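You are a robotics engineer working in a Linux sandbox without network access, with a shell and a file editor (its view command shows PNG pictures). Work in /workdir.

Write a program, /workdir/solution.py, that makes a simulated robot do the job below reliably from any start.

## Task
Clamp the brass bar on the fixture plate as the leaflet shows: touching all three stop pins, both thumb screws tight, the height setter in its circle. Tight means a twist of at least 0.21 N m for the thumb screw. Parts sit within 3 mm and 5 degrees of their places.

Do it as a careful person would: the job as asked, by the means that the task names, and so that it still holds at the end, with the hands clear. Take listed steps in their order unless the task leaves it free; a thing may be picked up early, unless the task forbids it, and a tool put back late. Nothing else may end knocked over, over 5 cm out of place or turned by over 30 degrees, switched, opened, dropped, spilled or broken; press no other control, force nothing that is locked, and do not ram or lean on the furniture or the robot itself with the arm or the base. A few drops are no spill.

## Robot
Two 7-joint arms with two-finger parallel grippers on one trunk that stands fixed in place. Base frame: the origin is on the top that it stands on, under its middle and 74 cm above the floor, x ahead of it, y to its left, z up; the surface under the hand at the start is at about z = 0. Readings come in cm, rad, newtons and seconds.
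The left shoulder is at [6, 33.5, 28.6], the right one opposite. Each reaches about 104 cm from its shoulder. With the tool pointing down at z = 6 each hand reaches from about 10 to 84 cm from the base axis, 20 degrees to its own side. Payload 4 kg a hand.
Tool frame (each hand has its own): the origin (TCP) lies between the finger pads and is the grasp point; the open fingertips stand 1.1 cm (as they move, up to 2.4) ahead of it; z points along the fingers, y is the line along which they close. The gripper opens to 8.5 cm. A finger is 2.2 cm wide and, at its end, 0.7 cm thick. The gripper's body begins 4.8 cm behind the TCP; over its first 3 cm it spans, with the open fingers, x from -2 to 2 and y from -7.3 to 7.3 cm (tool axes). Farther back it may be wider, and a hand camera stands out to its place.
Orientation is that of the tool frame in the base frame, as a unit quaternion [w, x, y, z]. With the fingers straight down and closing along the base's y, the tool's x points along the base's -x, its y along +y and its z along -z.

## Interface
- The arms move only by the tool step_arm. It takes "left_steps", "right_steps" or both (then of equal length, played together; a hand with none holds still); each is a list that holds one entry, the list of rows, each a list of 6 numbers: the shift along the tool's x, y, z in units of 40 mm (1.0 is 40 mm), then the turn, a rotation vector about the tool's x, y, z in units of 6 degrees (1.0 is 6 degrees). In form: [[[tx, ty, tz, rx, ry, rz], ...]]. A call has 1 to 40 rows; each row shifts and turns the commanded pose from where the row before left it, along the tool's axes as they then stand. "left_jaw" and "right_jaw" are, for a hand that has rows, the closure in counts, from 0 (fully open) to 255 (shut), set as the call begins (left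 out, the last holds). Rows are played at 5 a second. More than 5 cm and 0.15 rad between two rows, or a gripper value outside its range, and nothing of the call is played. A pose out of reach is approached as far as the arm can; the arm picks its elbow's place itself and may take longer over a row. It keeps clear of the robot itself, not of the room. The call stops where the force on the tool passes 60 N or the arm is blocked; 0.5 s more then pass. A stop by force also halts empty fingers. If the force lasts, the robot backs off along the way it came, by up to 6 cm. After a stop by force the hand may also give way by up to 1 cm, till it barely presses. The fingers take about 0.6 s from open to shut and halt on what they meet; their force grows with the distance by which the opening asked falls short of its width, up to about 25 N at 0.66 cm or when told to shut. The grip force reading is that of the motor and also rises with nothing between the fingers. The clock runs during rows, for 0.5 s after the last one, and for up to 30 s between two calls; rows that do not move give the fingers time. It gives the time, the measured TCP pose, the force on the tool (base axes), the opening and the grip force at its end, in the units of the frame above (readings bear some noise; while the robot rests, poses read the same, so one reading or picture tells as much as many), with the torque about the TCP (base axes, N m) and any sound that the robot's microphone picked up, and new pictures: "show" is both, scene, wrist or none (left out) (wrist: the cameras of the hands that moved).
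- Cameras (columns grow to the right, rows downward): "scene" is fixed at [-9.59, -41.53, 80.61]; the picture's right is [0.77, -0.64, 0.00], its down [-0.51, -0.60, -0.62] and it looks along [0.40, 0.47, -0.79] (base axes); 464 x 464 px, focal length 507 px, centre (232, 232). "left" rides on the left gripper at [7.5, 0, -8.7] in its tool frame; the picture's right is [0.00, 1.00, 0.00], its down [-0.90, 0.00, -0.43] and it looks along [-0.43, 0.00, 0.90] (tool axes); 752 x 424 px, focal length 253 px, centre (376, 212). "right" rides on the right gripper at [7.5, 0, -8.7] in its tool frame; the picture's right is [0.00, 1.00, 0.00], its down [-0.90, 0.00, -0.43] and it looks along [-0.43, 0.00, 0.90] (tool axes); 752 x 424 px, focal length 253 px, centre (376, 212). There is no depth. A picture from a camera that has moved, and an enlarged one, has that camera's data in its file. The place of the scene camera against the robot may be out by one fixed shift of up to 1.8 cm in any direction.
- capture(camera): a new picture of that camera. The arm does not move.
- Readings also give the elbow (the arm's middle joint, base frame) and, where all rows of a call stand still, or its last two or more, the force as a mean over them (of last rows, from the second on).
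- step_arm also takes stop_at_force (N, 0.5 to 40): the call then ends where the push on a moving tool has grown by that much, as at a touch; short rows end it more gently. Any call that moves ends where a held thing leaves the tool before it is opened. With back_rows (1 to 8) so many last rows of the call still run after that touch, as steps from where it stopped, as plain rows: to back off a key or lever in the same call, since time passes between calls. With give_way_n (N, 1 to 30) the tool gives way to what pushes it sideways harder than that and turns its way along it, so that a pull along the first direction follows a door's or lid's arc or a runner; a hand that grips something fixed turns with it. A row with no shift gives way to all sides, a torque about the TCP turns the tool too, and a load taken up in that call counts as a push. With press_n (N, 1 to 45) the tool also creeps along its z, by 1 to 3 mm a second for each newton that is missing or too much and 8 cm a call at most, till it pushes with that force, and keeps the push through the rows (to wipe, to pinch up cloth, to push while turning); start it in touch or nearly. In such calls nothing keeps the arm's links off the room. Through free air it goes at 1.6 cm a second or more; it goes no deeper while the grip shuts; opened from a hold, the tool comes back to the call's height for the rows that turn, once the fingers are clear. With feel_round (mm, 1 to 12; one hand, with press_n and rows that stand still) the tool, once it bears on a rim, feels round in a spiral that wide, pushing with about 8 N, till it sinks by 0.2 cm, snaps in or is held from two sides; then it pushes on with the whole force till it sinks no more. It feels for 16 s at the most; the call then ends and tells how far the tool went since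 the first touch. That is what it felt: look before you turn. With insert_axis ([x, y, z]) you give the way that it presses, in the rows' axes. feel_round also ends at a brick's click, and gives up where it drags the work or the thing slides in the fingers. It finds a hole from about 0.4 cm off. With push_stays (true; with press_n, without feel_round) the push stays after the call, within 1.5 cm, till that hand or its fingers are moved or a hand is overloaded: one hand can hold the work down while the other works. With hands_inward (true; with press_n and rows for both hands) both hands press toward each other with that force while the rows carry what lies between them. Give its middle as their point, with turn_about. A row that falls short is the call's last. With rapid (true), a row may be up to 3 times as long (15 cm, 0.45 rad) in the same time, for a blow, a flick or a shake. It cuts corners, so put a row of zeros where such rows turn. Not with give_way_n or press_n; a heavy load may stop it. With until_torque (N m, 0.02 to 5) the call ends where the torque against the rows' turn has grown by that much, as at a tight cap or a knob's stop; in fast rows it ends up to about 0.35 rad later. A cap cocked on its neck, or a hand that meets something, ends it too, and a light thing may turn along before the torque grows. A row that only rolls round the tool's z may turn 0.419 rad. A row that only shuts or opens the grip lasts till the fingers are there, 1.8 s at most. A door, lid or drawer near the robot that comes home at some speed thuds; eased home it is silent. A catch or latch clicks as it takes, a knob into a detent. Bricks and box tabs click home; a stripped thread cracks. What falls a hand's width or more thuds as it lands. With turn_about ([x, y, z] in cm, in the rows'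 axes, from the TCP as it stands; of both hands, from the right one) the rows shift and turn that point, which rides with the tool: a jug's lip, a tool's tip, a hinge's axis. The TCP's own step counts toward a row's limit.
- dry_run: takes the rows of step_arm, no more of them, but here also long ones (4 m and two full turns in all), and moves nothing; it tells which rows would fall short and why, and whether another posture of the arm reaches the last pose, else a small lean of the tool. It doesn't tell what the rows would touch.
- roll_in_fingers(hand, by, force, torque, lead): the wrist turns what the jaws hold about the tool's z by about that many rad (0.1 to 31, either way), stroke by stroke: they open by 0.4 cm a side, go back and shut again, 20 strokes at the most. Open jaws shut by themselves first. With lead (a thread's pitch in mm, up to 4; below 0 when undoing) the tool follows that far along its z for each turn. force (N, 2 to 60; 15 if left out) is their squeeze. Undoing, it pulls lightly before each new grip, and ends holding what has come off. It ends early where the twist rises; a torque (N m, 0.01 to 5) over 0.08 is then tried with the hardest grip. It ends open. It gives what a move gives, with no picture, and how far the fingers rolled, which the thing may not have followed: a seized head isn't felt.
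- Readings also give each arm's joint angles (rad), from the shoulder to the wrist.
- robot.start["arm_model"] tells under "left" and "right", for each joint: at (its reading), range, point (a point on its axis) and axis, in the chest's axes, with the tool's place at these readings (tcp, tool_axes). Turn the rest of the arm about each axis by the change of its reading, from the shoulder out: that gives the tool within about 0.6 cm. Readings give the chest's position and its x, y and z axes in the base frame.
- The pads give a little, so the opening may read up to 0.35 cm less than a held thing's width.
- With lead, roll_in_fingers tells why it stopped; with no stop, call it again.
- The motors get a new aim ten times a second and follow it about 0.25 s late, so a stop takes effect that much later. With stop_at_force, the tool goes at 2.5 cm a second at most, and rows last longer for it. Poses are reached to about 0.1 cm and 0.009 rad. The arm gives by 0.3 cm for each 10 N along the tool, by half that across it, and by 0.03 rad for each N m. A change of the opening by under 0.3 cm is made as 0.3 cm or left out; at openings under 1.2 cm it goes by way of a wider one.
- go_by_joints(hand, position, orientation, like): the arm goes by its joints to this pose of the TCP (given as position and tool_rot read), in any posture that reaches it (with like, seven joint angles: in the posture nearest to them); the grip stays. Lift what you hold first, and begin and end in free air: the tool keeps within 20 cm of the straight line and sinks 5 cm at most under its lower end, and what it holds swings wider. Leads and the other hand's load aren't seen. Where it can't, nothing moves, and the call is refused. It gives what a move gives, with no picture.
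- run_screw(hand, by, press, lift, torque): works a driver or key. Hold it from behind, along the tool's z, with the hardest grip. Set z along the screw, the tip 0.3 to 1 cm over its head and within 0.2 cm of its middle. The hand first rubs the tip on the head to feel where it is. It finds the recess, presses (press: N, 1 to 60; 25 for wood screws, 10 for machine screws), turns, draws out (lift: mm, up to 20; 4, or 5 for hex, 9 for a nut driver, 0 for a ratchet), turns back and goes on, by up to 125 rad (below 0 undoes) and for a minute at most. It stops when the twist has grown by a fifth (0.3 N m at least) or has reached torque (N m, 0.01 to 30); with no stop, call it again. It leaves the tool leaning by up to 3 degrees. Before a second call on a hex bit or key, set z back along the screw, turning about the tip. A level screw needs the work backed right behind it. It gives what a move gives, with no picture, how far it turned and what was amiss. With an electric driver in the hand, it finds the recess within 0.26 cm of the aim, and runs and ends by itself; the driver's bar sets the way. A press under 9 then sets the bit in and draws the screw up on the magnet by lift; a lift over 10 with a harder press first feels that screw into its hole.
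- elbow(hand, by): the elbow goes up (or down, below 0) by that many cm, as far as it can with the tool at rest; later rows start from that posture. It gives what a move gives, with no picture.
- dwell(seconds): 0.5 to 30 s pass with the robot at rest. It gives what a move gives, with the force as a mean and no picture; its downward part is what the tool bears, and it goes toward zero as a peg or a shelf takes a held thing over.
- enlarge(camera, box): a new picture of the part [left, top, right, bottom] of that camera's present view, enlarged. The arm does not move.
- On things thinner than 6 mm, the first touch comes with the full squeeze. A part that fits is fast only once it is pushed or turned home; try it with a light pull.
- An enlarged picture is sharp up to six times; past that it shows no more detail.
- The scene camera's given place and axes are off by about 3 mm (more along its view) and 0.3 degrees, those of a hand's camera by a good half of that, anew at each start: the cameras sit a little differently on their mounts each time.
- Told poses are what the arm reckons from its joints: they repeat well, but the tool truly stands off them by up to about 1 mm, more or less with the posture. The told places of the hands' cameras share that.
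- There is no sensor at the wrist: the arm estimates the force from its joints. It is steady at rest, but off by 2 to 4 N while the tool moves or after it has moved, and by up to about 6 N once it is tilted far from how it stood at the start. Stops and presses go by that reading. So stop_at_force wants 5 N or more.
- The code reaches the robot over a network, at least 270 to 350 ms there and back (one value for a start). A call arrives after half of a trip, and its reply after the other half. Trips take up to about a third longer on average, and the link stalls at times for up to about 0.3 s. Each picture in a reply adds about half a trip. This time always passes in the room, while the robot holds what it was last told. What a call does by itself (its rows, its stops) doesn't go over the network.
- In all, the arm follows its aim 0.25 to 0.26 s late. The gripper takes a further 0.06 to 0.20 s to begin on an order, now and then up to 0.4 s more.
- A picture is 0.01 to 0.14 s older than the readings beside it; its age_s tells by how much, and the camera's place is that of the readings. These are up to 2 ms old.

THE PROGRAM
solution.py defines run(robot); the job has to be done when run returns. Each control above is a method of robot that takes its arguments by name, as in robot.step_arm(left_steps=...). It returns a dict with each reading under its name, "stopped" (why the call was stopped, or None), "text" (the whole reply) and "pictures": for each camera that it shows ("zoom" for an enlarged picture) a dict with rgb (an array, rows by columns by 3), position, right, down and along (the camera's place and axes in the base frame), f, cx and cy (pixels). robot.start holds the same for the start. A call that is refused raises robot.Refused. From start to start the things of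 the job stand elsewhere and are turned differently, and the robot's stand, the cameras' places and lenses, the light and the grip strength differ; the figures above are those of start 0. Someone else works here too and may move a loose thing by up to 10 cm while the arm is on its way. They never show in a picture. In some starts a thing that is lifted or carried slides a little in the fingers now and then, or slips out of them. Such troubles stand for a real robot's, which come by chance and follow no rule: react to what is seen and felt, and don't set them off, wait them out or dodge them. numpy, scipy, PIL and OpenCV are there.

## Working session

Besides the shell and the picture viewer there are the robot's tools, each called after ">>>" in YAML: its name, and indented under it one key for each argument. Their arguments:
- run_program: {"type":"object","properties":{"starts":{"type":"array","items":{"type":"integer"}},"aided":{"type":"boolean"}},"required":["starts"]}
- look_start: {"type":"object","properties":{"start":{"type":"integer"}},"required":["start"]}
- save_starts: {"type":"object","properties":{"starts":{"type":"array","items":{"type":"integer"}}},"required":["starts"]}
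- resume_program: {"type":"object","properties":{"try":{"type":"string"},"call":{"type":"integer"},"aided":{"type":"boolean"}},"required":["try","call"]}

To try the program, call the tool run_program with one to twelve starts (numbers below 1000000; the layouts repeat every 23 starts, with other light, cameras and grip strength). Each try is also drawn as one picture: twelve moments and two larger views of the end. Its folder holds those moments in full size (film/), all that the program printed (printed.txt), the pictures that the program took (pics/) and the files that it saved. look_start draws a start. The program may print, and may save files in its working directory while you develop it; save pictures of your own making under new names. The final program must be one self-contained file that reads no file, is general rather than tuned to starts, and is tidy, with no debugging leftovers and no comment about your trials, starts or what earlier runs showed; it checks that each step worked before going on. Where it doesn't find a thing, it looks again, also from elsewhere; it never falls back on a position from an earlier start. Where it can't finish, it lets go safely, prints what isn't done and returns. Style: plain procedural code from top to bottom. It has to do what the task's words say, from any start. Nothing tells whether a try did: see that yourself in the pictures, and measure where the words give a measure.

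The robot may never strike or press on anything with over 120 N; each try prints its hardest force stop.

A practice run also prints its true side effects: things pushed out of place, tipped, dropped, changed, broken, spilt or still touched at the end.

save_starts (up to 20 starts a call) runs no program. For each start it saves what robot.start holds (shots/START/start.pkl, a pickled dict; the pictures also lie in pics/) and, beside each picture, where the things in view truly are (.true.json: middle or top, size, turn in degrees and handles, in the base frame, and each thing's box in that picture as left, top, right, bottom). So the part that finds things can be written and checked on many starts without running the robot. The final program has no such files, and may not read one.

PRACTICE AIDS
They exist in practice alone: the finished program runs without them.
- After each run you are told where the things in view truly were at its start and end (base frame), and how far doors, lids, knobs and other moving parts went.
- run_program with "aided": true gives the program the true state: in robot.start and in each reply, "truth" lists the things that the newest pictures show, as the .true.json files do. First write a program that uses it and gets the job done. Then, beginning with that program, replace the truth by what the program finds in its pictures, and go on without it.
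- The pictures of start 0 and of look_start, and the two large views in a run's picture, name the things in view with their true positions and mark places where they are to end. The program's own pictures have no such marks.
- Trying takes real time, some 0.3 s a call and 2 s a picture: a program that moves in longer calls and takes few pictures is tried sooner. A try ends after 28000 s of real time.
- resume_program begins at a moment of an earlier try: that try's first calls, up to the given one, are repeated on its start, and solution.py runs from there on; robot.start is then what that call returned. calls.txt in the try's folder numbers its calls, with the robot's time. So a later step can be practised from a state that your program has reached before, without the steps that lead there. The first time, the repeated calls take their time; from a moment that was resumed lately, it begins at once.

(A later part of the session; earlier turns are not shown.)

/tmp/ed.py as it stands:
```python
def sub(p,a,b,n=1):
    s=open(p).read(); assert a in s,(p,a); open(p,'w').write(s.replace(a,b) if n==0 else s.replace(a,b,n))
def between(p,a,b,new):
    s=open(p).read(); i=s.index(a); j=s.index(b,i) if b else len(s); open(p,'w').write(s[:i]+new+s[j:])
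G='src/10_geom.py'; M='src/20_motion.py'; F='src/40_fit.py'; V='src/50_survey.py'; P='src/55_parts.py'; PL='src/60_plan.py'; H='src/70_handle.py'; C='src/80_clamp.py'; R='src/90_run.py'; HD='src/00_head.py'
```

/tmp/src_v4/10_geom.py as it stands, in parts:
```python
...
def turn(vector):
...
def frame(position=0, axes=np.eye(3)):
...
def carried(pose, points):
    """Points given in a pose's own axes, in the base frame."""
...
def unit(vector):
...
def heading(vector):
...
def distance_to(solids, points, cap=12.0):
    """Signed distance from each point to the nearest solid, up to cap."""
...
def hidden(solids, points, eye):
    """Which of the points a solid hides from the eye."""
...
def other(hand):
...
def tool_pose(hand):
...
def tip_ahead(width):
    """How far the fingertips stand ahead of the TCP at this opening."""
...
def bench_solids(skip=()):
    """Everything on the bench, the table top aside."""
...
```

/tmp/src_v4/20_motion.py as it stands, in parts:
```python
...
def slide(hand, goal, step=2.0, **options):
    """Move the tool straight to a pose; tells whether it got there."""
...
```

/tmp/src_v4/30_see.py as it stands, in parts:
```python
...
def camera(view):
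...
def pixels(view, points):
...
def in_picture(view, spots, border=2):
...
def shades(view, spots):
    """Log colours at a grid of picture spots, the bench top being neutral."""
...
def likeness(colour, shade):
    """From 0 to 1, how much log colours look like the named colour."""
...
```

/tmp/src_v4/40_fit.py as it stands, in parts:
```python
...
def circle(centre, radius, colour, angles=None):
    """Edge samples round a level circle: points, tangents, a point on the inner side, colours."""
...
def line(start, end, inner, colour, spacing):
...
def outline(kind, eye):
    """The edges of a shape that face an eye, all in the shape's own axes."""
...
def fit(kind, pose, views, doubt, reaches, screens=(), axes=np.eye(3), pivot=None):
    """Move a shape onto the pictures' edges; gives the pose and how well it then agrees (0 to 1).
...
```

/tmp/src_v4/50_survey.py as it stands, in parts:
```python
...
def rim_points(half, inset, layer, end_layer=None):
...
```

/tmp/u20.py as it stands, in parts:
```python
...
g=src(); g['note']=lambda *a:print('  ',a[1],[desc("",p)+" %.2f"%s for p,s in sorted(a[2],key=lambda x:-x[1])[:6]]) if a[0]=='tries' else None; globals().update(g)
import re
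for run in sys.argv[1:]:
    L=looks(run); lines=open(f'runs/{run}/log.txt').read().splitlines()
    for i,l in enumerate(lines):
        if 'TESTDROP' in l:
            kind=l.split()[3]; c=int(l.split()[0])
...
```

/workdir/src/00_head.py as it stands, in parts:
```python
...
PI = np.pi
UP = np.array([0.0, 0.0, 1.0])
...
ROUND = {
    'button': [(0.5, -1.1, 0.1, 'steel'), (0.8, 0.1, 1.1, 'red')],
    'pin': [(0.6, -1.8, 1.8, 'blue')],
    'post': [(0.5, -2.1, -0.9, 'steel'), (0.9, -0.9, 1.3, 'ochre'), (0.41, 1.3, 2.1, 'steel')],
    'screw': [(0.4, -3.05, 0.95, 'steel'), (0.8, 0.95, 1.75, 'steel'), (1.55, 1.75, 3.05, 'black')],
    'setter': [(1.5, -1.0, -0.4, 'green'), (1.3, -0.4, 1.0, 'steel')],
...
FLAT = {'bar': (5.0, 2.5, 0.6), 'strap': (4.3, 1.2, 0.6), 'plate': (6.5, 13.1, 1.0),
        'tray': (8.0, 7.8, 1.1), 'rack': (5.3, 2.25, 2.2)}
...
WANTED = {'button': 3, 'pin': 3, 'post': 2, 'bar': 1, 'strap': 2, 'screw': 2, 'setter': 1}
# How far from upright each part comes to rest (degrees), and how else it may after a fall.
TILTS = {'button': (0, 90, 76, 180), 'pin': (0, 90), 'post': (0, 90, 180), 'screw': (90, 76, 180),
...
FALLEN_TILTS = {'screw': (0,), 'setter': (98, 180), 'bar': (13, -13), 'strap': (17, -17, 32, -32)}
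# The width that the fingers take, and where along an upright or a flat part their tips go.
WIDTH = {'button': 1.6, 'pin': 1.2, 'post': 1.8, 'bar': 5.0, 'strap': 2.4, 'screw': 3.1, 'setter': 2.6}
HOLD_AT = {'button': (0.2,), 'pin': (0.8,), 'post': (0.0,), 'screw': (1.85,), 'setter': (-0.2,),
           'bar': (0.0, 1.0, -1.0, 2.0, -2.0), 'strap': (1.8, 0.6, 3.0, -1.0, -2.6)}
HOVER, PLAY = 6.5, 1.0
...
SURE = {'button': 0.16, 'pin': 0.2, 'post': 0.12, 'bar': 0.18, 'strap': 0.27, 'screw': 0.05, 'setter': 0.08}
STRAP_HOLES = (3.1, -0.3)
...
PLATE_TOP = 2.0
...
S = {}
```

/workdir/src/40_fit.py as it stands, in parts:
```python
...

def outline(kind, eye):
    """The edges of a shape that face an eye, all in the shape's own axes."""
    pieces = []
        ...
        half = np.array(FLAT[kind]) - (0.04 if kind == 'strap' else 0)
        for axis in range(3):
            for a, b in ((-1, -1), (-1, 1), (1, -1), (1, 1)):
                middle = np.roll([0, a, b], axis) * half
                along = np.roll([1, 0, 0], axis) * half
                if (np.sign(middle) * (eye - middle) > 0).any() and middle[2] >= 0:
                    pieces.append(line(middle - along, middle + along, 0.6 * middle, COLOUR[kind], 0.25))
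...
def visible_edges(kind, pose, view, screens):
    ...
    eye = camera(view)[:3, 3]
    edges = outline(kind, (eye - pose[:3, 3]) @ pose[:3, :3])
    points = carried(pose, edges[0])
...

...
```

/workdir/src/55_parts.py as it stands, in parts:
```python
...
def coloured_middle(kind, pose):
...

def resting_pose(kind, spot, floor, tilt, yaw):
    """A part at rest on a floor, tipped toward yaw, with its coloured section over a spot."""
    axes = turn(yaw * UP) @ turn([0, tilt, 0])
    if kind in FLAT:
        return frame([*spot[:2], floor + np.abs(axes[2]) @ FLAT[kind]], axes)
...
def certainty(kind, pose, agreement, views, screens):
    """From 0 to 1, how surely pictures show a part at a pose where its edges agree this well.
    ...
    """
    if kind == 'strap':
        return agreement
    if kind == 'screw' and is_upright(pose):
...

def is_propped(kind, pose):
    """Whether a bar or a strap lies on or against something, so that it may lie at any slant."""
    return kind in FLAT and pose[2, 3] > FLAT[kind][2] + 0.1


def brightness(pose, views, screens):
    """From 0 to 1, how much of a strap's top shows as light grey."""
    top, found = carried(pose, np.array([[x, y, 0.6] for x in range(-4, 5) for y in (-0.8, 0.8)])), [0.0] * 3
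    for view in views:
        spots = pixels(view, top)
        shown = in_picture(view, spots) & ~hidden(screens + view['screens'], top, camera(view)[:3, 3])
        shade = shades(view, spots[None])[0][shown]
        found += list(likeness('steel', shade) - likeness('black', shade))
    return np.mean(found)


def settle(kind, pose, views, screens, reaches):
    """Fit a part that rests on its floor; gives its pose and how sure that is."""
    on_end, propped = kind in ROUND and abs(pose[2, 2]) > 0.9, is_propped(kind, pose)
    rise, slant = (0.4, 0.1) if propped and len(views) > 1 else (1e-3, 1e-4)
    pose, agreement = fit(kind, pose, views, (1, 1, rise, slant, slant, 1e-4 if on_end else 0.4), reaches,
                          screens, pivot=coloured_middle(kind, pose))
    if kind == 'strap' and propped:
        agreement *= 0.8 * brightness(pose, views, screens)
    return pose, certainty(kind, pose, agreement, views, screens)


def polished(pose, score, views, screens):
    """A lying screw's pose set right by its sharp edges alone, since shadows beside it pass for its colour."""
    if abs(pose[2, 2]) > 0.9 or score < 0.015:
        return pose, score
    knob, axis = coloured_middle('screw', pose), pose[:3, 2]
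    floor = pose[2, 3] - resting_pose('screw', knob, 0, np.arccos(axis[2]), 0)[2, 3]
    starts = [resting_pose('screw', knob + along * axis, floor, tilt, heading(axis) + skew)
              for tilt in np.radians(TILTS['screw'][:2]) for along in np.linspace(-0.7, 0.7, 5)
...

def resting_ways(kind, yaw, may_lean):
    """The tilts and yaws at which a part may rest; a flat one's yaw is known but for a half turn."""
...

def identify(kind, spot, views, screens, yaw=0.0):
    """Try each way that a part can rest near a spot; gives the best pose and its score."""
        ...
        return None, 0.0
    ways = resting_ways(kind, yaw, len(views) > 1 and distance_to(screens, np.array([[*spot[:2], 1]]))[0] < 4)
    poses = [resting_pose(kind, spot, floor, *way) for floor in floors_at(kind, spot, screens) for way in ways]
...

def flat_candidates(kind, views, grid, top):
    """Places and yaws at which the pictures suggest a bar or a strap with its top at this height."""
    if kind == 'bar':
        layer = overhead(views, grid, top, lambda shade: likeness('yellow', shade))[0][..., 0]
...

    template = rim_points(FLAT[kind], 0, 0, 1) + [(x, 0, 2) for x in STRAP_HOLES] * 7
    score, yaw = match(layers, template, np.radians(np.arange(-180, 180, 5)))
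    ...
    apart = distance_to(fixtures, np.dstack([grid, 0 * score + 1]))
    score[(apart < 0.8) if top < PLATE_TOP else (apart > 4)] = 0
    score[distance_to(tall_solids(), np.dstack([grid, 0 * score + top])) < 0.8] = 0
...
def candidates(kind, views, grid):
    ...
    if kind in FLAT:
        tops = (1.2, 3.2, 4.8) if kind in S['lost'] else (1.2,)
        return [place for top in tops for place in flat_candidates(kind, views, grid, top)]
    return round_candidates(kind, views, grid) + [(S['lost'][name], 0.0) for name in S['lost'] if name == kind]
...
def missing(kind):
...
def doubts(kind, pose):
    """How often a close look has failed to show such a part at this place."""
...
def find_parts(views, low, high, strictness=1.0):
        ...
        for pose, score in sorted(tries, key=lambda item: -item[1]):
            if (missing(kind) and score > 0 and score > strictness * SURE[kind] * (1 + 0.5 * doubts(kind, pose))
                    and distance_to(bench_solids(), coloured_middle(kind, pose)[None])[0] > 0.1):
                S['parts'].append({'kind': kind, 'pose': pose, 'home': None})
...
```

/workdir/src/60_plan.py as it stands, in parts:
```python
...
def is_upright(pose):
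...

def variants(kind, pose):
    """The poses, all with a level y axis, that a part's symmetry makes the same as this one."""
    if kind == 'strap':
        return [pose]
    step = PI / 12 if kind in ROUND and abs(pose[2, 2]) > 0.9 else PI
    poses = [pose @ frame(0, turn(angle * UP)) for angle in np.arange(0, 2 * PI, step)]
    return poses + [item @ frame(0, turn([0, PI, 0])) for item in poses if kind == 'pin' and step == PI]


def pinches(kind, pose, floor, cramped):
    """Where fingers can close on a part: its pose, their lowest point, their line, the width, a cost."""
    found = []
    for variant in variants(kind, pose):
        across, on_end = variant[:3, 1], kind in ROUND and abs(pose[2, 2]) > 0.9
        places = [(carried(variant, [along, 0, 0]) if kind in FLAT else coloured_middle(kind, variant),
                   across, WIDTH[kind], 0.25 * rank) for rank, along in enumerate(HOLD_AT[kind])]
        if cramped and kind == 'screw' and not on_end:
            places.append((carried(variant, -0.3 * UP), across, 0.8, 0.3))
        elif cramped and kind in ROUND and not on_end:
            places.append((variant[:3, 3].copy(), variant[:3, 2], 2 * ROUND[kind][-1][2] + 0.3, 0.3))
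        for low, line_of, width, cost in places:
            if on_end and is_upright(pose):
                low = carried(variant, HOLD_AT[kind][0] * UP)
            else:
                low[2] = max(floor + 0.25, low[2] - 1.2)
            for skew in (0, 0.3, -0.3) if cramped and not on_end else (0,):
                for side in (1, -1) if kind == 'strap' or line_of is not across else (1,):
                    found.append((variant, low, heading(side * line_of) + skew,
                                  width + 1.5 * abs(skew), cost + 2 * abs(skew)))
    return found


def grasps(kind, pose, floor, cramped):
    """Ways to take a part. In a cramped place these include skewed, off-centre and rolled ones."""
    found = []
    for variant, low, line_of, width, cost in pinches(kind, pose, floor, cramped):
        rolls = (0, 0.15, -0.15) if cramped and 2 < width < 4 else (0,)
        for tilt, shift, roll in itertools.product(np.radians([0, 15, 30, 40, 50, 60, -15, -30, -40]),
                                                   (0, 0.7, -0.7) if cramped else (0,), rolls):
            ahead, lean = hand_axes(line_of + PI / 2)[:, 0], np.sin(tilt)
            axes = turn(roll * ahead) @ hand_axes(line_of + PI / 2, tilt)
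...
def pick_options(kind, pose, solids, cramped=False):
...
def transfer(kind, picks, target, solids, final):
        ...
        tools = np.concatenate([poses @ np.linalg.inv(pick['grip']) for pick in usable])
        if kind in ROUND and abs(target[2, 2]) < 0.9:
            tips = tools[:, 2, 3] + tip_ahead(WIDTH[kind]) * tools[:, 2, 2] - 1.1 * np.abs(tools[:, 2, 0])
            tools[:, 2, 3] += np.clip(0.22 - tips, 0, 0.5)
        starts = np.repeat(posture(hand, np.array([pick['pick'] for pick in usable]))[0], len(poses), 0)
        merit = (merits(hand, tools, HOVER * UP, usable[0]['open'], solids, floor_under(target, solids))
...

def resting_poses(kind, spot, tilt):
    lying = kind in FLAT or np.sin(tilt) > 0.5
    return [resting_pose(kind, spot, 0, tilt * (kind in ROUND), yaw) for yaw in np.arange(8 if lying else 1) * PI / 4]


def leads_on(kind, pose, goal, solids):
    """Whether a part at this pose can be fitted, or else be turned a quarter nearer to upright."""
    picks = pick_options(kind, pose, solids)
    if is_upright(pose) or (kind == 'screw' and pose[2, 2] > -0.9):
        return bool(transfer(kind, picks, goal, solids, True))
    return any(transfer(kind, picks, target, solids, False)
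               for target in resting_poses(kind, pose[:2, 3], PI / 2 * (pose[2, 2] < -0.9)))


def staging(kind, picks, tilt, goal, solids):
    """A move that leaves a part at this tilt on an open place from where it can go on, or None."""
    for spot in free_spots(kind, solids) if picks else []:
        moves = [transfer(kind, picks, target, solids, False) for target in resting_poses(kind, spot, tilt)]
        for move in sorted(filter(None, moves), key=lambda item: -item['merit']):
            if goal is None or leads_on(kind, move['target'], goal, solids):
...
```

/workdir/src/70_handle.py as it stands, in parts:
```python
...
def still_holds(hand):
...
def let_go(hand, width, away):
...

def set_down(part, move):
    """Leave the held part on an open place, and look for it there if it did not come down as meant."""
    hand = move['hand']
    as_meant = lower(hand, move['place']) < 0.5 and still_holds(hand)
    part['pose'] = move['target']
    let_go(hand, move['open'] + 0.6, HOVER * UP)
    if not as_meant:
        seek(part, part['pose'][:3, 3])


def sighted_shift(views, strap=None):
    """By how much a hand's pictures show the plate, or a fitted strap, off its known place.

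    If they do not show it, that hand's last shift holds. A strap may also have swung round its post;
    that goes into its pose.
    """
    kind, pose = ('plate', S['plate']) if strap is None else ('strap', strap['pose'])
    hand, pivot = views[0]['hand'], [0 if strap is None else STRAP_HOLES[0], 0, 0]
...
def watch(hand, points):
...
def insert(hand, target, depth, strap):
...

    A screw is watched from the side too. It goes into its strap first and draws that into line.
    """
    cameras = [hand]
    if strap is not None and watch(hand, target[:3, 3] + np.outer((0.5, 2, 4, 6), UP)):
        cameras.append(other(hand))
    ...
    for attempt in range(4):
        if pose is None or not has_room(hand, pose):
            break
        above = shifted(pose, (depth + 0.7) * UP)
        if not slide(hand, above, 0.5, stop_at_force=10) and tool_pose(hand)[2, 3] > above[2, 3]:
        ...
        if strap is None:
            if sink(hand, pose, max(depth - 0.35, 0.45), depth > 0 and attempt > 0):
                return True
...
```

View /workdir/view/a.png

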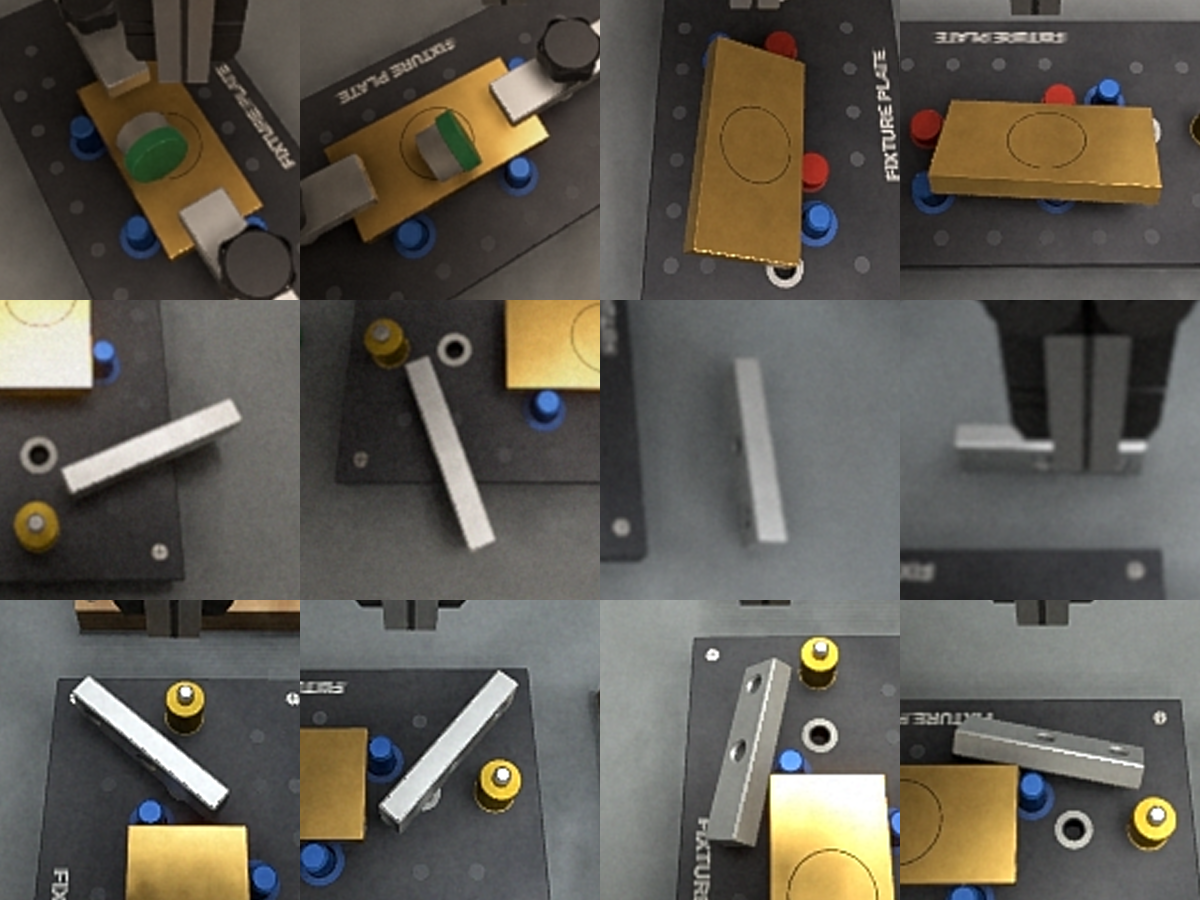

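```bash
cd /workdir && cp -r src /tmp/src_v5 && cat > /tmp/e24.py <<'E'
exec(open('/tmp/ed.py').read())
between(HD,"# How far from upright each part","# The width that the fingers take","""# How far from upright each round part comes to rest (degrees), and how else it may after a fall.
TILTS = {'button': (0, 90, 76, 180), 'pin': (0, 90), 'post': (0, 90, 180), 'screw': (90, 76, 180), 'setter': (0,)}
FALLEN_TILTS = {'screw': (0,), 'setter': (100, 180)}
# The pitch and roll (degrees) of a flat part that has fallen against something or on its edge.
SLANTS = {'bar': [(13, 0), (-13, 0), (0, 26), (0, -26)],
          'strap': [(17, 0), (-17, 0), (32, 0), (-32, 0), (0, 45), (0, -45), (0, 90)]}
""")
sub(F,'''def outline(kind, eye):
    """The edges of a shape that face an eye, all in the shape's own axes."""''','''def outline(kind, eye, up):
    """The edges of a shape that face an eye, a flat part's lowest ones aside; all in the shape's own axes."""''')
sub(F,"""        for axis in range(3):
            for a, b in""","""        upper_face = up * (np.abs(up) == np.abs(up).max())
        for axis in range(3):
            for a, b in""")
sub(F,"and middle[2] >= 0:","and middle @ upper_face >= 0:")
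sub(F,"""        if kind == 'strap':
            pieces += [circle(np.array([x, 0, half[2] - 0.08]), 0.46, 'steel') for x in STRAP_HOLES]""",
"""        if kind == 'strap' and abs(unit(eye)[2]) > 0.3:
            face = np.sign(eye[2]) * (half[2] - 0.08)
            pieces += [circle(np.array([x, 0, face]), 0.46, 'steel') for x in STRAP_HOLES]""")
sub(F,"edges = outline(kind, (eye - pose[:3, 3]) @ pose[:3, :3])","edges = outline(kind, (eye - pose[:3, 3]) @ pose[:3, :3], pose[2, :3])")
sub(P,"def resting_pose(kind, spot, floor, tilt, yaw):","def resting_pose(kind, spot, floor, tilt, yaw, roll=0.0):")
sub(P,"    axes = turn(yaw * UP) @ turn([0, tilt, 0])\n","    axes = turn(yaw * UP) @ turn([0, tilt, 0]) @ turn([roll, 0, 0])\n")
between(P,"def is_propped(","def polished(",'''def is_propped(kind, pose):
    """Whether a bar or a strap does not lie flat on the bench, so that it may have any slant."""
    return kind in FLAT and pose[2, 3] > FLAT[kind][2] + 0.1


def is_edgewise(kind, pose):
    return kind in FLAT and abs(pose[2, 1]) > abs(pose[2, 2])


def brightness(pose, views, screens):
    """From 0 to 1, how much of a strap's top shows as light grey."""
    top = carried(pose, np.outer((-3.8, -3, -2, -1.2, 0.6, 1.4, 2.2), [1, 0, 0]))
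    top[:, 2] += np.abs(pose[2, 1:3] * FLAT['strap'][1:]).max()
    found = [0.0]
    for view in views:
        spots = pixels(view, top)
        shown = in_picture(view, spots) & ~hidden(screens + view['screens'], top, camera(view)[:3, 3])
        shade = shades(view, spots[None])[0][shown]
        found += list(likeness('steel', shade) - likeness('black', shade))
    return np.mean(found)


def settle(kind, pose, views, screens, reaches):
    """Fit a part that rests on its floor; gives its pose and how sure that is."""
    on_end, propped = kind in ROUND and abs(pose[2, 2]) > 0.9, is_propped(kind, pose)
    rise, slant = (0.4, 0.1) if propped and len(views) > 1 else (1e-3, 1e-4)
    pose, agreement = fit(kind, pose, views, (1, 1, rise, slant, slant, 1e-4 if on_end else 0.4), reaches,
                          screens, pivot=coloured_middle(kind, pose))
    if propped:
        agreement *= 0.85 * (brightness(pose, views, screens) if kind == 'strap' else 1)
    return pose, certainty(kind, pose, agreement, views, screens)


''')
between(P,"def resting_ways(","def identify(",'''def resting_ways(kind, yaw, fallen):
    """The tilts, yaws and rolls at which a part may rest; a flat one's yaw is known but for a half turn."""
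    if kind in FLAT:
        return [(tilt, yaw + half_turn, roll) for half_turn in ((0, PI) if kind == 'strap' else (0,))
                for tilt, roll in np.radians([(0, 0)] + (SLANTS[kind] if fallen else []))]
    tilts = np.radians(TILTS[kind] + (FALLEN_TILTS.get(kind, ()) if fallen else ()))
    yaws = np.arange(0, PI if kind == 'pin' else 2 * PI, PI / 10 if kind == 'screw' else PI / 6)
    return [(tilt, yaw) for tilt in tilts for yaw in (yaws if np.sin(tilt) > 0.5 else [0])]


''')
sub(P,"ways = resting_ways(kind, yaw, len(views) > 1 and distance_to(screens, np.array([[*spot[:2], 1]]))[0] < 4)","ways = resting_ways(kind, yaw, kind in S['lost'] and (kind in ROUND or len(views) > 1))")
sub(P,'''def flat_candidates(kind, views, grid, top):
    """Places and yaws at which the pictures suggest a bar or a strap with its top at this height."""
''','''def flat_candidates(kind, views, grid, floor, edgewise):
    """Places and yaws at which the pictures suggest a bar or a strap that rests at this height."""
    half = np.array(FLAT[kind])[[0, 2, 1] if edgewise else [0, 1, 2]]
    top = floor + 2 * half[2]
''')
sub(P,"template = rim_points(FLAT[kind], 0, 0, 1) + [(x, 0, 2) for x in STRAP_HOLES] * 7","template = rim_points(half, 0, 0, 1) + [(x, 0, 2) for x in STRAP_HOLES] * (0 if edgewise else 7)")
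sub(P,"score[(apart < 0.8) if top < PLATE_TOP else (apart > 4)] = 0","score[(apart > 4) if floor else (apart < 0.8)] = 0")
sub(P,"""        tops = (1.2, 3.2, 4.8) if kind in S['lost'] else (1.2,)
        return [place for top in tops for place in flat_candidates(kind, views, grid, top)]""",
"""        rests = [(0, False)]
        if kind in S['lost']:
            rests += [(PLATE_TOP, False), (3.6, False)] + [(0, True), (PLATE_TOP, True)] * (kind == 'strap')
        return [place for rest in rests for place in flat_candidates(kind, views, grid, *rest)]""")
sub(P,"""            if (missing(kind) and score > 0 and score > strictness""","""            if (missing(kind) and score > 0 and score > strictness""")
between(PL,"def variants(","def grasps(",'''def variants(kind, pose):
    """The poses that a part's symmetry makes the same as this one, rolled level as closing fingers do."""
    if kind in FLAT:
        roll = is_edgewise(kind, pose) * PI / 2 - np.arctan2(pose[2, 1], pose[2, 2])
        pose = pose @ frame(0, turn([roll, 0, 0]))
    if kind == 'strap':
        return [pose]
    step = PI / 12 if kind in ROUND and abs(pose[2, 2]) > 0.9 else PI
    poses = [pose @ frame(0, turn(angle * UP)) for angle in np.arange(0, 2 * PI, step)]
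    return poses + [item @ frame(0, turn([0, PI, 0])) for item in poses if kind == 'pin' and step == PI]


def pinches(kind, pose, floor, cramped):
    """Where fingers can close on a part: its pose, their lowest point, their line, the width, a cost."""
    found, on_end = [], kind in ROUND and abs(pose[2, 2]) > 0.9
    breadth = WIDTH[kind] if kind in ROUND else 2 * np.abs(unit(pose[2, 2:0:-1])) @ FLAT[kind][1:]
    for variant in variants(kind, pose):
        across = variant[:3, 2 if is_edgewise(kind, pose) else 1]
        if kind in FLAT:
            places = [(carried(variant, [along, 0, 0]), across, breadth, 0.25 * rank)
                      for rank, along in enumerate(HOLD_AT[kind])]
        else:
            middle = carried(variant, 0.5 * UP) if kind == 'setter' else coloured_middle(kind, variant)
            places = [(middle, across, breadth, 0.0)]
        if cramped and kind == 'screw' and not on_end:
            places.append((carried(variant, -0.3 * UP), across, 0.8, 0.3))
        elif cramped and kind in ROUND and not on_end:
            places.append((variant[:3, 3].copy(), variant[:3, 2], 2 * ROUND[kind][-1][2] + 0.3, 0.3))
        for low, line_of, width, cost in places:
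            if on_end and is_upright(pose):
                low = carried(variant, HOLD_AT[kind][0] * UP)
            else:
                low[2] = max(floor + 0.25, low[2] - 1.2)
            for skew in (0, 0.3, -0.3) if cramped and not on_end else (0,):
                for side in (1, -1) if kind == 'strap' or line_of is not across else (1,):
                    found.append((variant, low, heading(side * line_of) + skew,
                                  width + 1.5 * abs(skew), cost + 2 * abs(skew)))
    return found


''')
sub(PL,"""        if kind in ROUND and abs(target[2, 2]) < 0.9:
            tips = tools[:, 2, 3] + tip_ahead(WIDTH[kind]) * tools[:, 2, 2] - 1.1 * np.abs(tools[:, 2, 0])
            tools[:, 2, 3] += np.clip(0.22 - tips, 0, 0.5)
""","""        squat = kind in FLAT or kind == 'setter'
        if not final and (squat or abs(target[2, 2]) < 0.9):
            width = usable[0]['width'] if kind in FLAT else WIDTH[kind]
            tips = tools[:, 2, 3] + tip_ahead(width) * tools[:, 2, 2] - 1.1 * np.abs(tools[:, 2, 0])
            tools[:, 2, 3] += np.clip(0.22 - tips, 0, 0.9 if squat else 0.5)
""")
between(PL,"def resting_poses(","def staging(",'''def resting_poses(kind, spot, tilt):
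    """A part's poses on the bench at this tilt, which for a flat part means on its face or its edge."""
    if kind in FLAT:
        return [resting_pose(kind, spot, 0, 0, yaw, PI / 2 * (np.sin(tilt) > 0.7)) for yaw in np.arange(8) * PI / 4]
    return [resting_pose(kind, spot, 0, tilt, yaw) for yaw in np.arange(8 if np.sin(tilt) > 0.5 else 1) * PI / 4]


def leads_on(kind, pose, goal, solids):
    """Whether a part at this pose can be fitted, or else be turned a quarter nearer to upright."""
    if is_edgewise(kind, pose):
        return True
    picks = pick_options(kind, pose, solids)
    if is_upright(pose) or (kind == 'screw' and pose[2, 2] > -0.9):
        return bool(transfer(kind, picks, goal, solids, True))
    return any(transfer(kind, picks, target, solids, False)
               for target in resting_poses(kind, pose[:2, 3], PI / 2 * (pose[2, 2] < -0.9)))


''')
between(H,"def set_down(","def sighted_shift(",'''def set_down(part, move):
    """Leave the held part on an open place, and look for it there if it did not come down as meant.

    A flat part that stands on its edge is then tipped over by a finger.
    """
    hand, kind = move['hand'], part['kind']
    as_meant = lower(hand, move['place']) < 0.5 and still_holds(hand)
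    part['pose'] = move['target']
    if is_edgewise(kind, move['target']):
        let_go(hand, move['open'] + 0.6, (WIDTH[kind] - 0.85) * UP)
        slide(hand, tool_pose(hand) @ frame([0, move['open'] / 2 + 1.7, 0]), 0.3, stop_at_force=10)
    let_go(hand, move['open'] + 0.6, HOVER * UP)
    if not as_meant or is_edgewise(kind, move['target']):
        seek(part, part['pose'][:3, 3])


''')
sub(H,"""    A screw is watched from the side too. It goes into its strap first and draws that into line.
    \"\"\"
    cameras = [hand]
""","""    A screw, and any part that has missed once, is watched from the side too. A screw goes into its
    strap first and draws that into line.
    \"\"\"
    cameras, hover = [hand], tool_pose(hand)
""")
sub(H,"""        if pose is None or not has_room(hand, pose):
            break
        above = shifted""","""        if pose is None or not has_room(hand, pose) or not still_holds(hand):
            break
        if attempt == 1 and strap is None and slide(hand, hover, 1.0):
            if watch(hand, target[:3, 3] + np.outer((0.5, 2, 4), UP)):
                cameras.append(other(hand))
        above = shifted""")
sub(H,"""            if sink(hand, pose, max(depth - 0.35, 0.45), depth > 0 and attempt > 0):""","""            if sink(hand, pose, max(depth - 0.35, 0.45), depth > 0 and attempt > 1):""")
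E
python3 /tmp/e24.py; sed -i "s/for i,l in enumerate(lines):/for i,l in enumerate(lines):/; s/if 'TESTDROP' in l:/if 'TESTDROP' in l and l.split()[3] in KINDS:/; s/^import re/import re,os; KINDS=os.environ.get('K','bar strap setter').split()/" /tmp/u20.py
(timeout 570 python3 /tmp/u20.py 030_start9{0,1,2,3,4} 029_start8{4,5,9}  > /tmp/o1 2>&1 & timeout 570 python3 /tmp/u20.py 030_start9{5,6,7,8,9} 029_start8{6,7,8} > /tmp/o2 2>&1; wait); cat /tmp/o1 /tmp/o2 | cut -c1-220; grep -h " lower " runs/02[89]_*/log.txt runs/030_*/log.txt | awk '$4>0.6' | wc -l
```

```text
030_start90 365 strap [28.69  1.77  0.  ] [([22.3, -2.2, 0.6], 0, -68.0)]
   strap ['(22.3,-2.1,0.6) t0 y-145 0.47', '(23.3,-4.7,0.6) t0 y-179 0.37', '(22.8,-2.0,0.3) t78 y22 0.33', '(29.6,-3.3,0.6) t0 y-143 0.32', '(21.1,1.0,0.6) t0 y-159 0.29', '(27.3,9.2,3.3) t72 y-0 0.28']
   -> ['strap(22.3,-2.1,0.6) t0 y-69'] 6s
030_start90 668 setter [31.85 12.36  0.  ] [([32.0, 9.4, 5.6], 100, -180.0)]
   setter ['(31.5,8.2,3.5) t100 y91 0.15']
   -> [] 3s
030_start91 286 strap [ 31.79 -11.92   0.  ] [([36.2, -13.6, 3.2], 90, -158.0)]
   strap ['(36.2,-13.7,3.4) t88 y113 0.39', '(36.2,-13.6,3.4) t84 y-67 0.39', '(35.9,-14.0,3.4) t77 y112 0.33', '(38.2,-12.7,3.3) t84 y-67 0.28', '(38.1,-12.7,3.4) t96 y113 0.28', '(27.9,-7.1,2.9) t89 y1 0.24']
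   -> ['strap(36.2,-13.6,3.4) t84 y-157'] 6s
030_start92 223 bar [25.69  2.17  0.  ] [([25.6, 2.3, 3.6], 0, -89.0)]
   bar ['(25.6,2.3,3.6) t4 y-165 0.43', '(25.6,2.3,3.6) t4 y-165 0.43', '(25.6,2.3,3.6) t4 y-166 0.43']
   -> ['bar(25.6,2.3,3.6) t4 y-89'] 1s
030_start92 288 strap [24.14 13.78  0.  ] [([14.1, 12.3, 1.2], 90, 89.0)]
   strap ['(14.2,12.4,0.6) t0 y7 0.20', '(14.5,12.3,0.6) t0 y22 0.17', '(18.9,3.7,0.6) t0 y93 0.16', '(18.9,7.4,0.6) t0 y-112 0.16', '(26.1,-3.5,6.0) t0 y-102 0.16', '(14.2,14.7,0.6) t0 y7 0.16']
   -> [] 5s
030_start93 340 strap [30.57  6.2   0.  ] [([29.3, 7.9, 3.2], 90, 140.0)]
   strap ['(29.1,7.8,3.2) t78 y49 0.39', '(29.2,7.9,3.1) t87 y49 0.39', '(31.5,-8.2,6.0) t0 y27 0.32', '(38.2,-1.0,0.6) t90 y-0 0.26', '(38.2,-4.9,0.7) t92 y0 0.25', '(30.1,15.6,0.6) t0 y-24 0.22']
   -> ['strap(29.2,7.9,3.1) t87 y-41'] 5s
030_start94 270 strap [31.35 -9.6   0.  ] [([31.2, -9.3, 2.6], 0, -15.0)]
   strap ['(31.2,-9.3,2.8) t8 y-111 0.39', '(31.2,-9.3,2.8) t7 y-109 0.38', '(33.7,-10.0,2.8) t24 y177 0.21', '(25.6,-1.3,1.5) t10 y-11 0.21', '(38.4,-8.3,0.6) t83 y180 0.20', '(27.1,-0.7,3.5) t47 y-1 0.17']
   -> ['strap(31.2,-9.3,2.8) t8 y-15'] 7s
030_start94 492 setter [32.21  0.15  0.  ] [([32.2, 0.1, 5.2], 0, -46.0)]
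   setter ['(32.3,0.1,5.2) t0 y-176 0.24', '(32.3,0.1,5.2) t0 y122 0.24']
   -> ['setter(32.3,0.1,5.2) t0 y122'] 2s
029_start84 242 bar [30.52 -8.64  0.  ] [([30.1, -8.5, 4.0], 15, 77.0)]
   bar ['(30.1,-8.5,3.9) t15 y97 0.50', '(30.1,-8.5,3.9) t15 y97 0.50', '(30.1,-8.5,3.9) t15 y97 0.50']
   -> ['bar(30.1,-8.5,3.9) t15 y77'] 1s
029_start85 300 strap [32.23 -7.25  0.  ] [([43.5, -10.7, 0.6], 0, -132.0)]
   strap ['(43.4,-10.6,0.6) t0 y-36 0.44', '(43.4,-10.6,0.6) t0 y-38 0.44', '(41.6,-12.7,0.6) t0 y-30 0.33', '(27.6,-0.7,3.6) t65 y0 0.32', '(45.7,-8.0,0.6) t0 y-48 0.27', '(27.4,-0.5,3.8) t54 y-1 0.23']
   -> ['strap(43.4,-10.6,0.6) t0 y-132'] 7s
029_start89 345 strap [31.72 -0.45  0.  ] [([33.1, -0.2, 2.6], 0, -33.0)]
   strap ['(33.1,-0.1,2.6) t4 y59 0.42', '(33.1,-0.1,2.6) t3 y59 0.42', '(35.5,-1.6,2.6) t9 y58 0.31', '(35.5,-1.6,2.6) t5 y46 0.31', '(25.6,8.0,1.6) t11 y-3 0.23', '(38.4,0.5,0.8) t102 y-0 0.21']
   -> ['strap(33.1,-0.1,2.6) t3 y-33'] 6s
030_start95 245 bar [32.1   6.62  0.  ] [([30.1, 3.9, 3.4], 9, -86.0)]
   bar ['(30.0,3.9,3.3) t7 y63 0.43', '(30.0,3.9,3.3) t7 y64 0.43', '(30.0,3.9,3.3) t7 y64 0.43']
   -> ['bar(30.0,3.9,3.3) t7 y-86'] 1s
030_start95 293 strap [32.46 -0.93  0.  ] [([36.6, -6.9, 1.2], 90, -135.0)]
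   strap ['(36.7,-7.1,1.1) t81 y135 0.36', '(36.6,-7.0,1.2) t91 y-45 0.36', '(36.8,-7.3,1.2) t67 y135 0.33', '(27.6,8.7,3.4) t114 y180 0.29', '(37.3,-6.4,1.1) t81 y135 0.28', '(37.1,-6.5,1.1) t88 y134 0.27']
   -> ['strap(36.6,-7.0,1.2) t91 y-135'] 6s
030_start96 394 strap [28.64  5.54  0.  ] [([27.6, 5.5, 3.3], 130, 78.0)]
   strap ['(28.1,5.5,3.0) t76 y-11 0.40', '(33.9,15.5,0.5) t51 y-90 0.32', '(36.4,15.5,0.5) t51 y-90 0.31', '(29.5,15.5,0.6) t0 y-23 0.20', '(29.8,15.6,0.6) t0 y-76 0.20', '(36.9,15.3,0.6) t0 y-18 0.19']
   -> ['strap(28.1,5.5,3.0) t76 y-102'] 4s
030_start97 351 strap [33.02  3.27  0.  ] [([36.1, 2.5, 2.6], 0, -121.0)]
   strap ['(36.1,2.5,2.6) t3 y139 0.40', '(36.1,2.5,2.6) t10 y158 0.40', '(38.8,6.9,0.6) t0 y-98 0.26', '(26.5,8.0,2.8) t24 y173 0.24', '(31.7,1.2,2.8) t6 y-153 0.22', '(41.1,9.3,0.6) t0 y168 0.21']
   -> ['strap(36.1,2.5,2.6) t3 y-121'] 7s
030_start97 682 setter [32.66  7.08  0.  ] [([32.6, 7.0, 5.2], 0, 51.0)]
   setter ['(32.8,7.0,5.2) t0 y162 0.22', '(32.8,7.0,5.2) t0 y155 0.22']
   -> ['setter(32.8,7.0,5.2) t0 y155'] 2s
030_start98 275 bar [30.71 -2.    0.  ] [([30.6, -2.1, 3.6], 0, -90.0)]
   bar ['(30.6,-2.0,3.6) t1 y164 0.49', '(30.6,-2.0,3.6) t1 y165 0.49', '(30.6,-2.0,3.6) t1 y164 0.49']
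   -> ['bar(30.6,-2.0,3.6) t1 y-90'] 1s
030_start98 557 setter [30.49 -1.27  0.  ] [([30.5, -1.4, 5.2], 0, -93.0)]
   setter ['(30.5,-1.4,5.2) t0 y-168 0.13', '(30.5,-1.4,5.2) t0 y-176 0.12']
   -> ['setter(30.5,-1.4,5.2) t0 y-168'] 1s
030_start99 244 bar [32.32 -9.21  0.  ] [([32.6, -8.5, 4.2], 28, 86.0)]
   bar ['(32.5,-8.6,4.1) t28 y3 0.40', '(32.5,-8.6,4.1) t27 y3 0.40', '(32.6,-8.6,3.5) t12 y14 0.38']
   -> ['bar(32.5,-8.6,4.1) t28 y-94'] 1s
029_start86 297 strap [26.98  4.    0.  ] [([35.5, -6.7, 0.6], 180, -108.0)]
   strap ['(35.5,-6.6,0.6) t0 y-13 0.43', '(35.5,-6.6,0.7) t5 y40 0.41', '(34.6,-9.2,0.6) t0 y-47 0.36', '(36.5,-3.3,0.6) t0 y-7 0.25', '(20.7,14.7,1.5) t9 y164 0.24', '(21.9,15.6,3.4) t13 y-130 0.22']
   -> ['strap(35.5,-6.6,0.6) t0 y-108'] 7s
029_start87 272 bar [27.27 -5.39  0.  ] [([23.5, -7.9, 3.4], 9, 60.0)]
   bar ['(23.5,-8.0,3.4) t9 y14 0.41', '(23.5,-8.0,3.4) t8 y12 0.41', '(23.5,-8.0,3.4) t8 y12 0.41']
   -> ['bar(23.5,-8.0,3.4) t9 y60'] 1s
029_start88 345 strap [ 27.51 -16.23   0.  ] [([40.5, -14.1, 0.6], 180, -34.0)]
   strap ['(40.5,-14.1,0.6) t0 y140 0.50', '(13.0,-23.4,0.6) t0 y-141 0.46', '(42.8,-15.7,0.6) t0 y73 0.44', '(11.5,-21.3,0.6) t0 y-144 0.29', '(22.9,-6.9,2.9) t93 y-179 0.27', '(39.3,-15.7,0.6) t79 y56 0.27']
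   -> ['strap(40.5,-14.1,0.6) t0 y-34'] 6s
39
```

```bash
cd /workdir && cat > /tmp/e25.py <<'E'
exec(open('/tmp/ed.py').read())
sub(P,'''def settle(kind''','''def is_free(kind, pose, solids):
    """Whether a part at this pose keeps out of the bench and of other things."""
    core = coloured_middle(kind, pose)[None]
    if is_propped(kind, pose) or is_edgewise(kind, pose):
        core = carried(pose, [*itertools.product((-1, 0, 1), repeat=3)] * (np.array(FLAT[kind]) - 0.5))
    return min(core[:, 2].min(), distance_to(solids, core).min()) > 0.1


def settle(kind''')
sub(P,"    return pose, certainty(kind, pose, agreement, views, screens)\n\n\ndef polished","    return pose, certainty(kind, pose, agreement, views, screens) * is_free(kind, pose, screens)\n\n\ndef polished")
sub(P,"""            if (missing(kind) and score > 0 and score > strictness * SURE[kind] * (1 + 0.5 * doubts(kind, pose))
                    and distance_to(bench_solids(), coloured_middle(kind, pose)[None])[0] > 0.1):""",
"""            if (missing(kind) and score > 0 and score > strictness * SURE[kind] * (1 + 0.5 * doubts(kind, pose))
                    and is_free(kind, pose, bench_solids())):""")
sub(P,"return kind in FLAT and pose[2, 3] > FLAT[kind][2] + 0.1","return kind in FLAT and (pose[2, 3] > FLAT[kind][2] + 0.1 or pose[2, 2] < 0.98)")
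sub(P,"    if is_propped(kind, pose) or is_edgewise(kind, pose):\n","    if is_propped(kind, pose):\n")
E
python3 /tmp/e25.py
(timeout 570 python3 /tmp/u20.py 030_start9{0,1,2,3,4} 029_start8{4,5,9}  > /tmp/o1 2>&1 & timeout 570 python3 /tmp/u20.py 030_start9{5,6,7,8,9} 029_start8{6,7,8} > /tmp/o2 2>&1; wait); cat /tmp/o1 /tmp/o2 | grep -v "^   ->" | cut -c1-170;  cat runs/02[89]_*/log.txt runs/030_*/log.txt | awk '$3=="aim"{k=$4} $3=="move"{k=""} $3=="lower" && k!="" && k!="screw" && $4>0.6{print k,$4}' | sort | awk '{printf "%s:%s ",$1,$2}'
```

```text
030_start90 365 strap [28.69  1.77  0.  ] [([22.3, -2.2, 0.6], 0, -68.0)]
   strap ['(22.3,-2.1,0.6) t0 y-145 0.47', '(23.3,-4.7,0.6) t0 y-179 0.37', '(21.1,1.0,0.6) t0 y-159 0.29', '(27.3,9.2,3.3) t72 y-0 0.28', '(23.0,-1.8,0.6) t0 y-58 0.26',
030_start90 668 setter [31.85 12.36  0.  ] [([32.0, 9.4, 5.6], 100, -180.0)]
   setter ['(31.6,8.7,5.7) t100 y122 0.06']
030_start91 286 strap [ 31.79 -11.92   0.  ] [([36.2, -13.6, 3.2], 90, -158.0)]
   strap ['(36.2,-13.7,3.4) t88 y113 0.39', '(36.2,-13.6,3.4) t84 y-67 0.39', '(35.9,-14.0,3.4) t77 y112 0.33', '(38.2,-12.7,3.3) t84 y-67 0.28', '(38.1,-12.7,3.4) t96 y1
030_start92 223 bar [25.69  2.17  0.  ] [([25.6, 2.3, 3.6], 0, -89.0)]
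   bar ['(25.6,2.3,3.6) t4 y-165 0.43', '(25.6,2.3,3.6) t4 y-165 0.43', '(25.6,2.3,3.6) t4 y-166 0.43']
030_start92 288 strap [24.14 13.78  0.  ] [([14.1, 12.3, 1.2], 90, 89.0)]
   strap ['(14.2,12.4,0.6) t0 y7 0.20', '(14.5,12.3,0.6) t0 y22 0.17', '(18.9,3.7,0.6) t0 y93 0.16', '(18.9,7.4,0.6) t0 y-112 0.16', '(26.1,-3.5,6.0) t0 y-102 0.16', '(14
030_start93 340 strap [30.57  6.2   0.  ] [([29.3, 7.9, 3.2], 90, 140.0)]
   strap ['(29.1,7.8,3.2) t78 y49 0.39', '(29.2,7.9,3.1) t87 y49 0.39', '(31.5,-8.2,6.0) t0 y27 0.32', '(30.1,15.6,0.6) t0 y-24 0.22', '(30.0,14.7,0.6) t0 y-135 0.20', '(
030_start94 270 strap [31.35 -9.6   0.  ] [([31.2, -9.3, 2.6], 0, -15.0)]
   strap ['(31.2,-9.3,2.8) t8 y-111 0.39', '(31.2,-9.3,2.8) t7 y-109 0.38', '(33.8,-10.1,2.6) t8 y-114 0.20', '(27.1,-0.7,3.5) t47 y-1 0.17', '(26.2,-1.7,3.9) t22 y-51 0.
030_start94 492 setter [32.21  0.15  0.  ] [([32.2, 0.1, 5.2], 0, -46.0)]
   setter ['(32.3,0.1,5.2) t0 y-176 0.24', '(32.3,0.1,5.2) t0 y122 0.24']
029_start84 242 bar [30.52 -8.64  0.  ] [([30.1, -8.5, 4.0], 15, 77.0)]
   bar ['(30.1,-8.5,3.9) t15 y97 0.50', '(30.1,-8.5,3.9) t15 y97 0.50', '(30.1,-8.5,3.9) t15 y97 0.50']
029_start85 300 strap [32.23 -7.25  0.  ] [([43.5, -10.7, 0.6], 0, -132.0)]
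   strap ['(43.4,-10.6,0.6) t0 y-36 0.44', '(43.4,-10.6,0.6) t0 y-38 0.44', '(41.6,-12.7,0.6) t0 y-30 0.33', '(27.6,-0.7,3.6) t65 y0 0.32', '(45.7,-8.0,0.6) t0 y-48 0.27'
029_start89 345 strap [31.72 -0.45  0.  ] [([33.1, -0.2, 2.6], 0, -33.0)]
   strap ['(33.1,-0.1,2.6) t4 y59 0.42', '(33.1,-0.1,2.6) t3 y59 0.42', '(35.5,-1.6,2.6) t9 y58 0.31', '(35.5,-1.6,2.6) t5 y46 0.31', '(37.8,0.5,3.2) t46 y-29 0.20', '(25
030_start95 245 bar [32.1   6.62  0.  ] [([30.1, 3.9, 3.4], 9, -86.0)]
   bar ['(30.0,3.9,3.3) t7 y63 0.43', '(30.0,3.9,3.3) t7 y64 0.43', '(30.0,3.9,3.3) t7 y64 0.43']
030_start95 293 strap [32.46 -0.93  0.  ] [([36.6, -6.9, 1.2], 90, -135.0)]
   strap ['(36.7,-7.1,1.1) t81 y135 0.36', '(36.6,-7.0,1.2) t91 y-45 0.36', '(36.8,-7.3,1.2) t67 y135 0.33', '(27.6,8.7,3.4) t114 y180 0.29', '(37.3,-6.4,1.1) t81 y135 0.
030_start96 394 strap [28.64  5.54  0.  ] [([27.6, 5.5, 3.3], 130, 78.0)]
   strap ['(28.1,5.5,3.0) t76 y-11 0.40', '(29.5,15.5,0.6) t0 y-23 0.20', '(29.8,15.6,0.6) t0 y-76 0.20', '(36.9,15.3,0.6) t0 y-18 0.19', '(36.4,15.3,0.6) t0 y-94 0.19', 
030_start97 351 strap [33.02  3.27  0.  ] [([36.1, 2.5, 2.6], 0, -121.0)]
   strap ['(36.1,2.5,2.6) t3 y139 0.40', '(36.1,2.5,2.6) t10 y158 0.40', '(38.8,6.9,0.6) t0 y-98 0.26', '(26.5,8.0,2.8) t24 y173 0.24', '(31.7,1.2,2.8) t6 y-153 0.22', '(
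030_start97 682 setter [32.66  7.08  0.  ] [([32.6, 7.0, 5.2], 0, 51.0)]
   setter ['(32.8,7.0,5.2) t0 y162 0.22', '(32.8,7.0,5.2) t0 y155 0.22']
030_start98 275 bar [30.71 -2.    0.  ] [([30.6, -2.1, 3.6], 0, -90.0)]
   bar ['(30.6,-2.1,3.7) t1 y162 0.49', '(30.6,-2.0,3.6) t1 y165 0.49', '(30.6,-2.0,3.6) t1 y164 0.49']
030_start98 557 setter [30.49 -1.27  0.  ] [([30.5, -1.4, 5.2], 0, -93.0)]
   setter ['(30.5,-1.4,5.2) t0 y-168 0.13', '(30.5,-1.4,5.2) t0 y-176 0.12']
030_start99 244 bar [32.32 -9.21  0.  ] [([32.6, -8.5, 4.2], 28, 86.0)]
   bar ['(32.5,-8.6,4.1) t28 y3 0.40', '(32.5,-8.6,4.1) t27 y3 0.40', '(32.6,-8.6,3.5) t12 y14 0.38']
029_start86 297 strap [26.98  4.    0.  ] [([35.5, -6.7, 0.6], 180, -108.0)]
   strap ['(35.5,-6.6,0.6) t0 y-13 0.43', '(35.5,-6.6,0.7) t5 y40 0.41', '(34.6,-9.2,0.6) t0 y-47 0.36', '(36.5,-3.3,0.6) t0 y-7 0.25', '(21.9,15.6,3.4) t13 y-130 0.22', 
029_start87 272 bar [27.27 -5.39  0.  ] [([23.5, -7.9, 3.4], 9, 60.0)]
   bar ['(23.5,-8.0,3.4) t8 y12 0.41', '(23.5,-8.0,3.4) t8 y12 0.41', '(23.5,-8.0,3.4) t7 y13 0.37']
029_start88 345 strap [ 27.51 -16.23   0.  ] [([40.5, -14.1, 0.6], 180, -34.0)]
   strap ['(40.5,-14.1,0.6) t0 y140 0.50', '(42.8,-15.7,0.6) t0 y73 0.44', '(11.9,-21.2,1.8) t0 y29 0.25', '(23.7,-7.6,6.6) t45 y-1 0.25', '(37.0,-13.4,0.6) t0 y-152 0.23
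bar:0.61 bar:0.66 bar:0.67 bar:0.71 bar:0.73 button:0.87 button:0.88 button:0.94 button:1.06 button:1.14 button:1.39 button:1.43 pin:1.21 post:0.86 post:0.92 post:0.92 post:0.98 post:1.00 post:1.01 strap:0.62 strap:0.79 strap:1.03 strap:1.14 strap:1.16 strap:1.16 strap:1.21 
```

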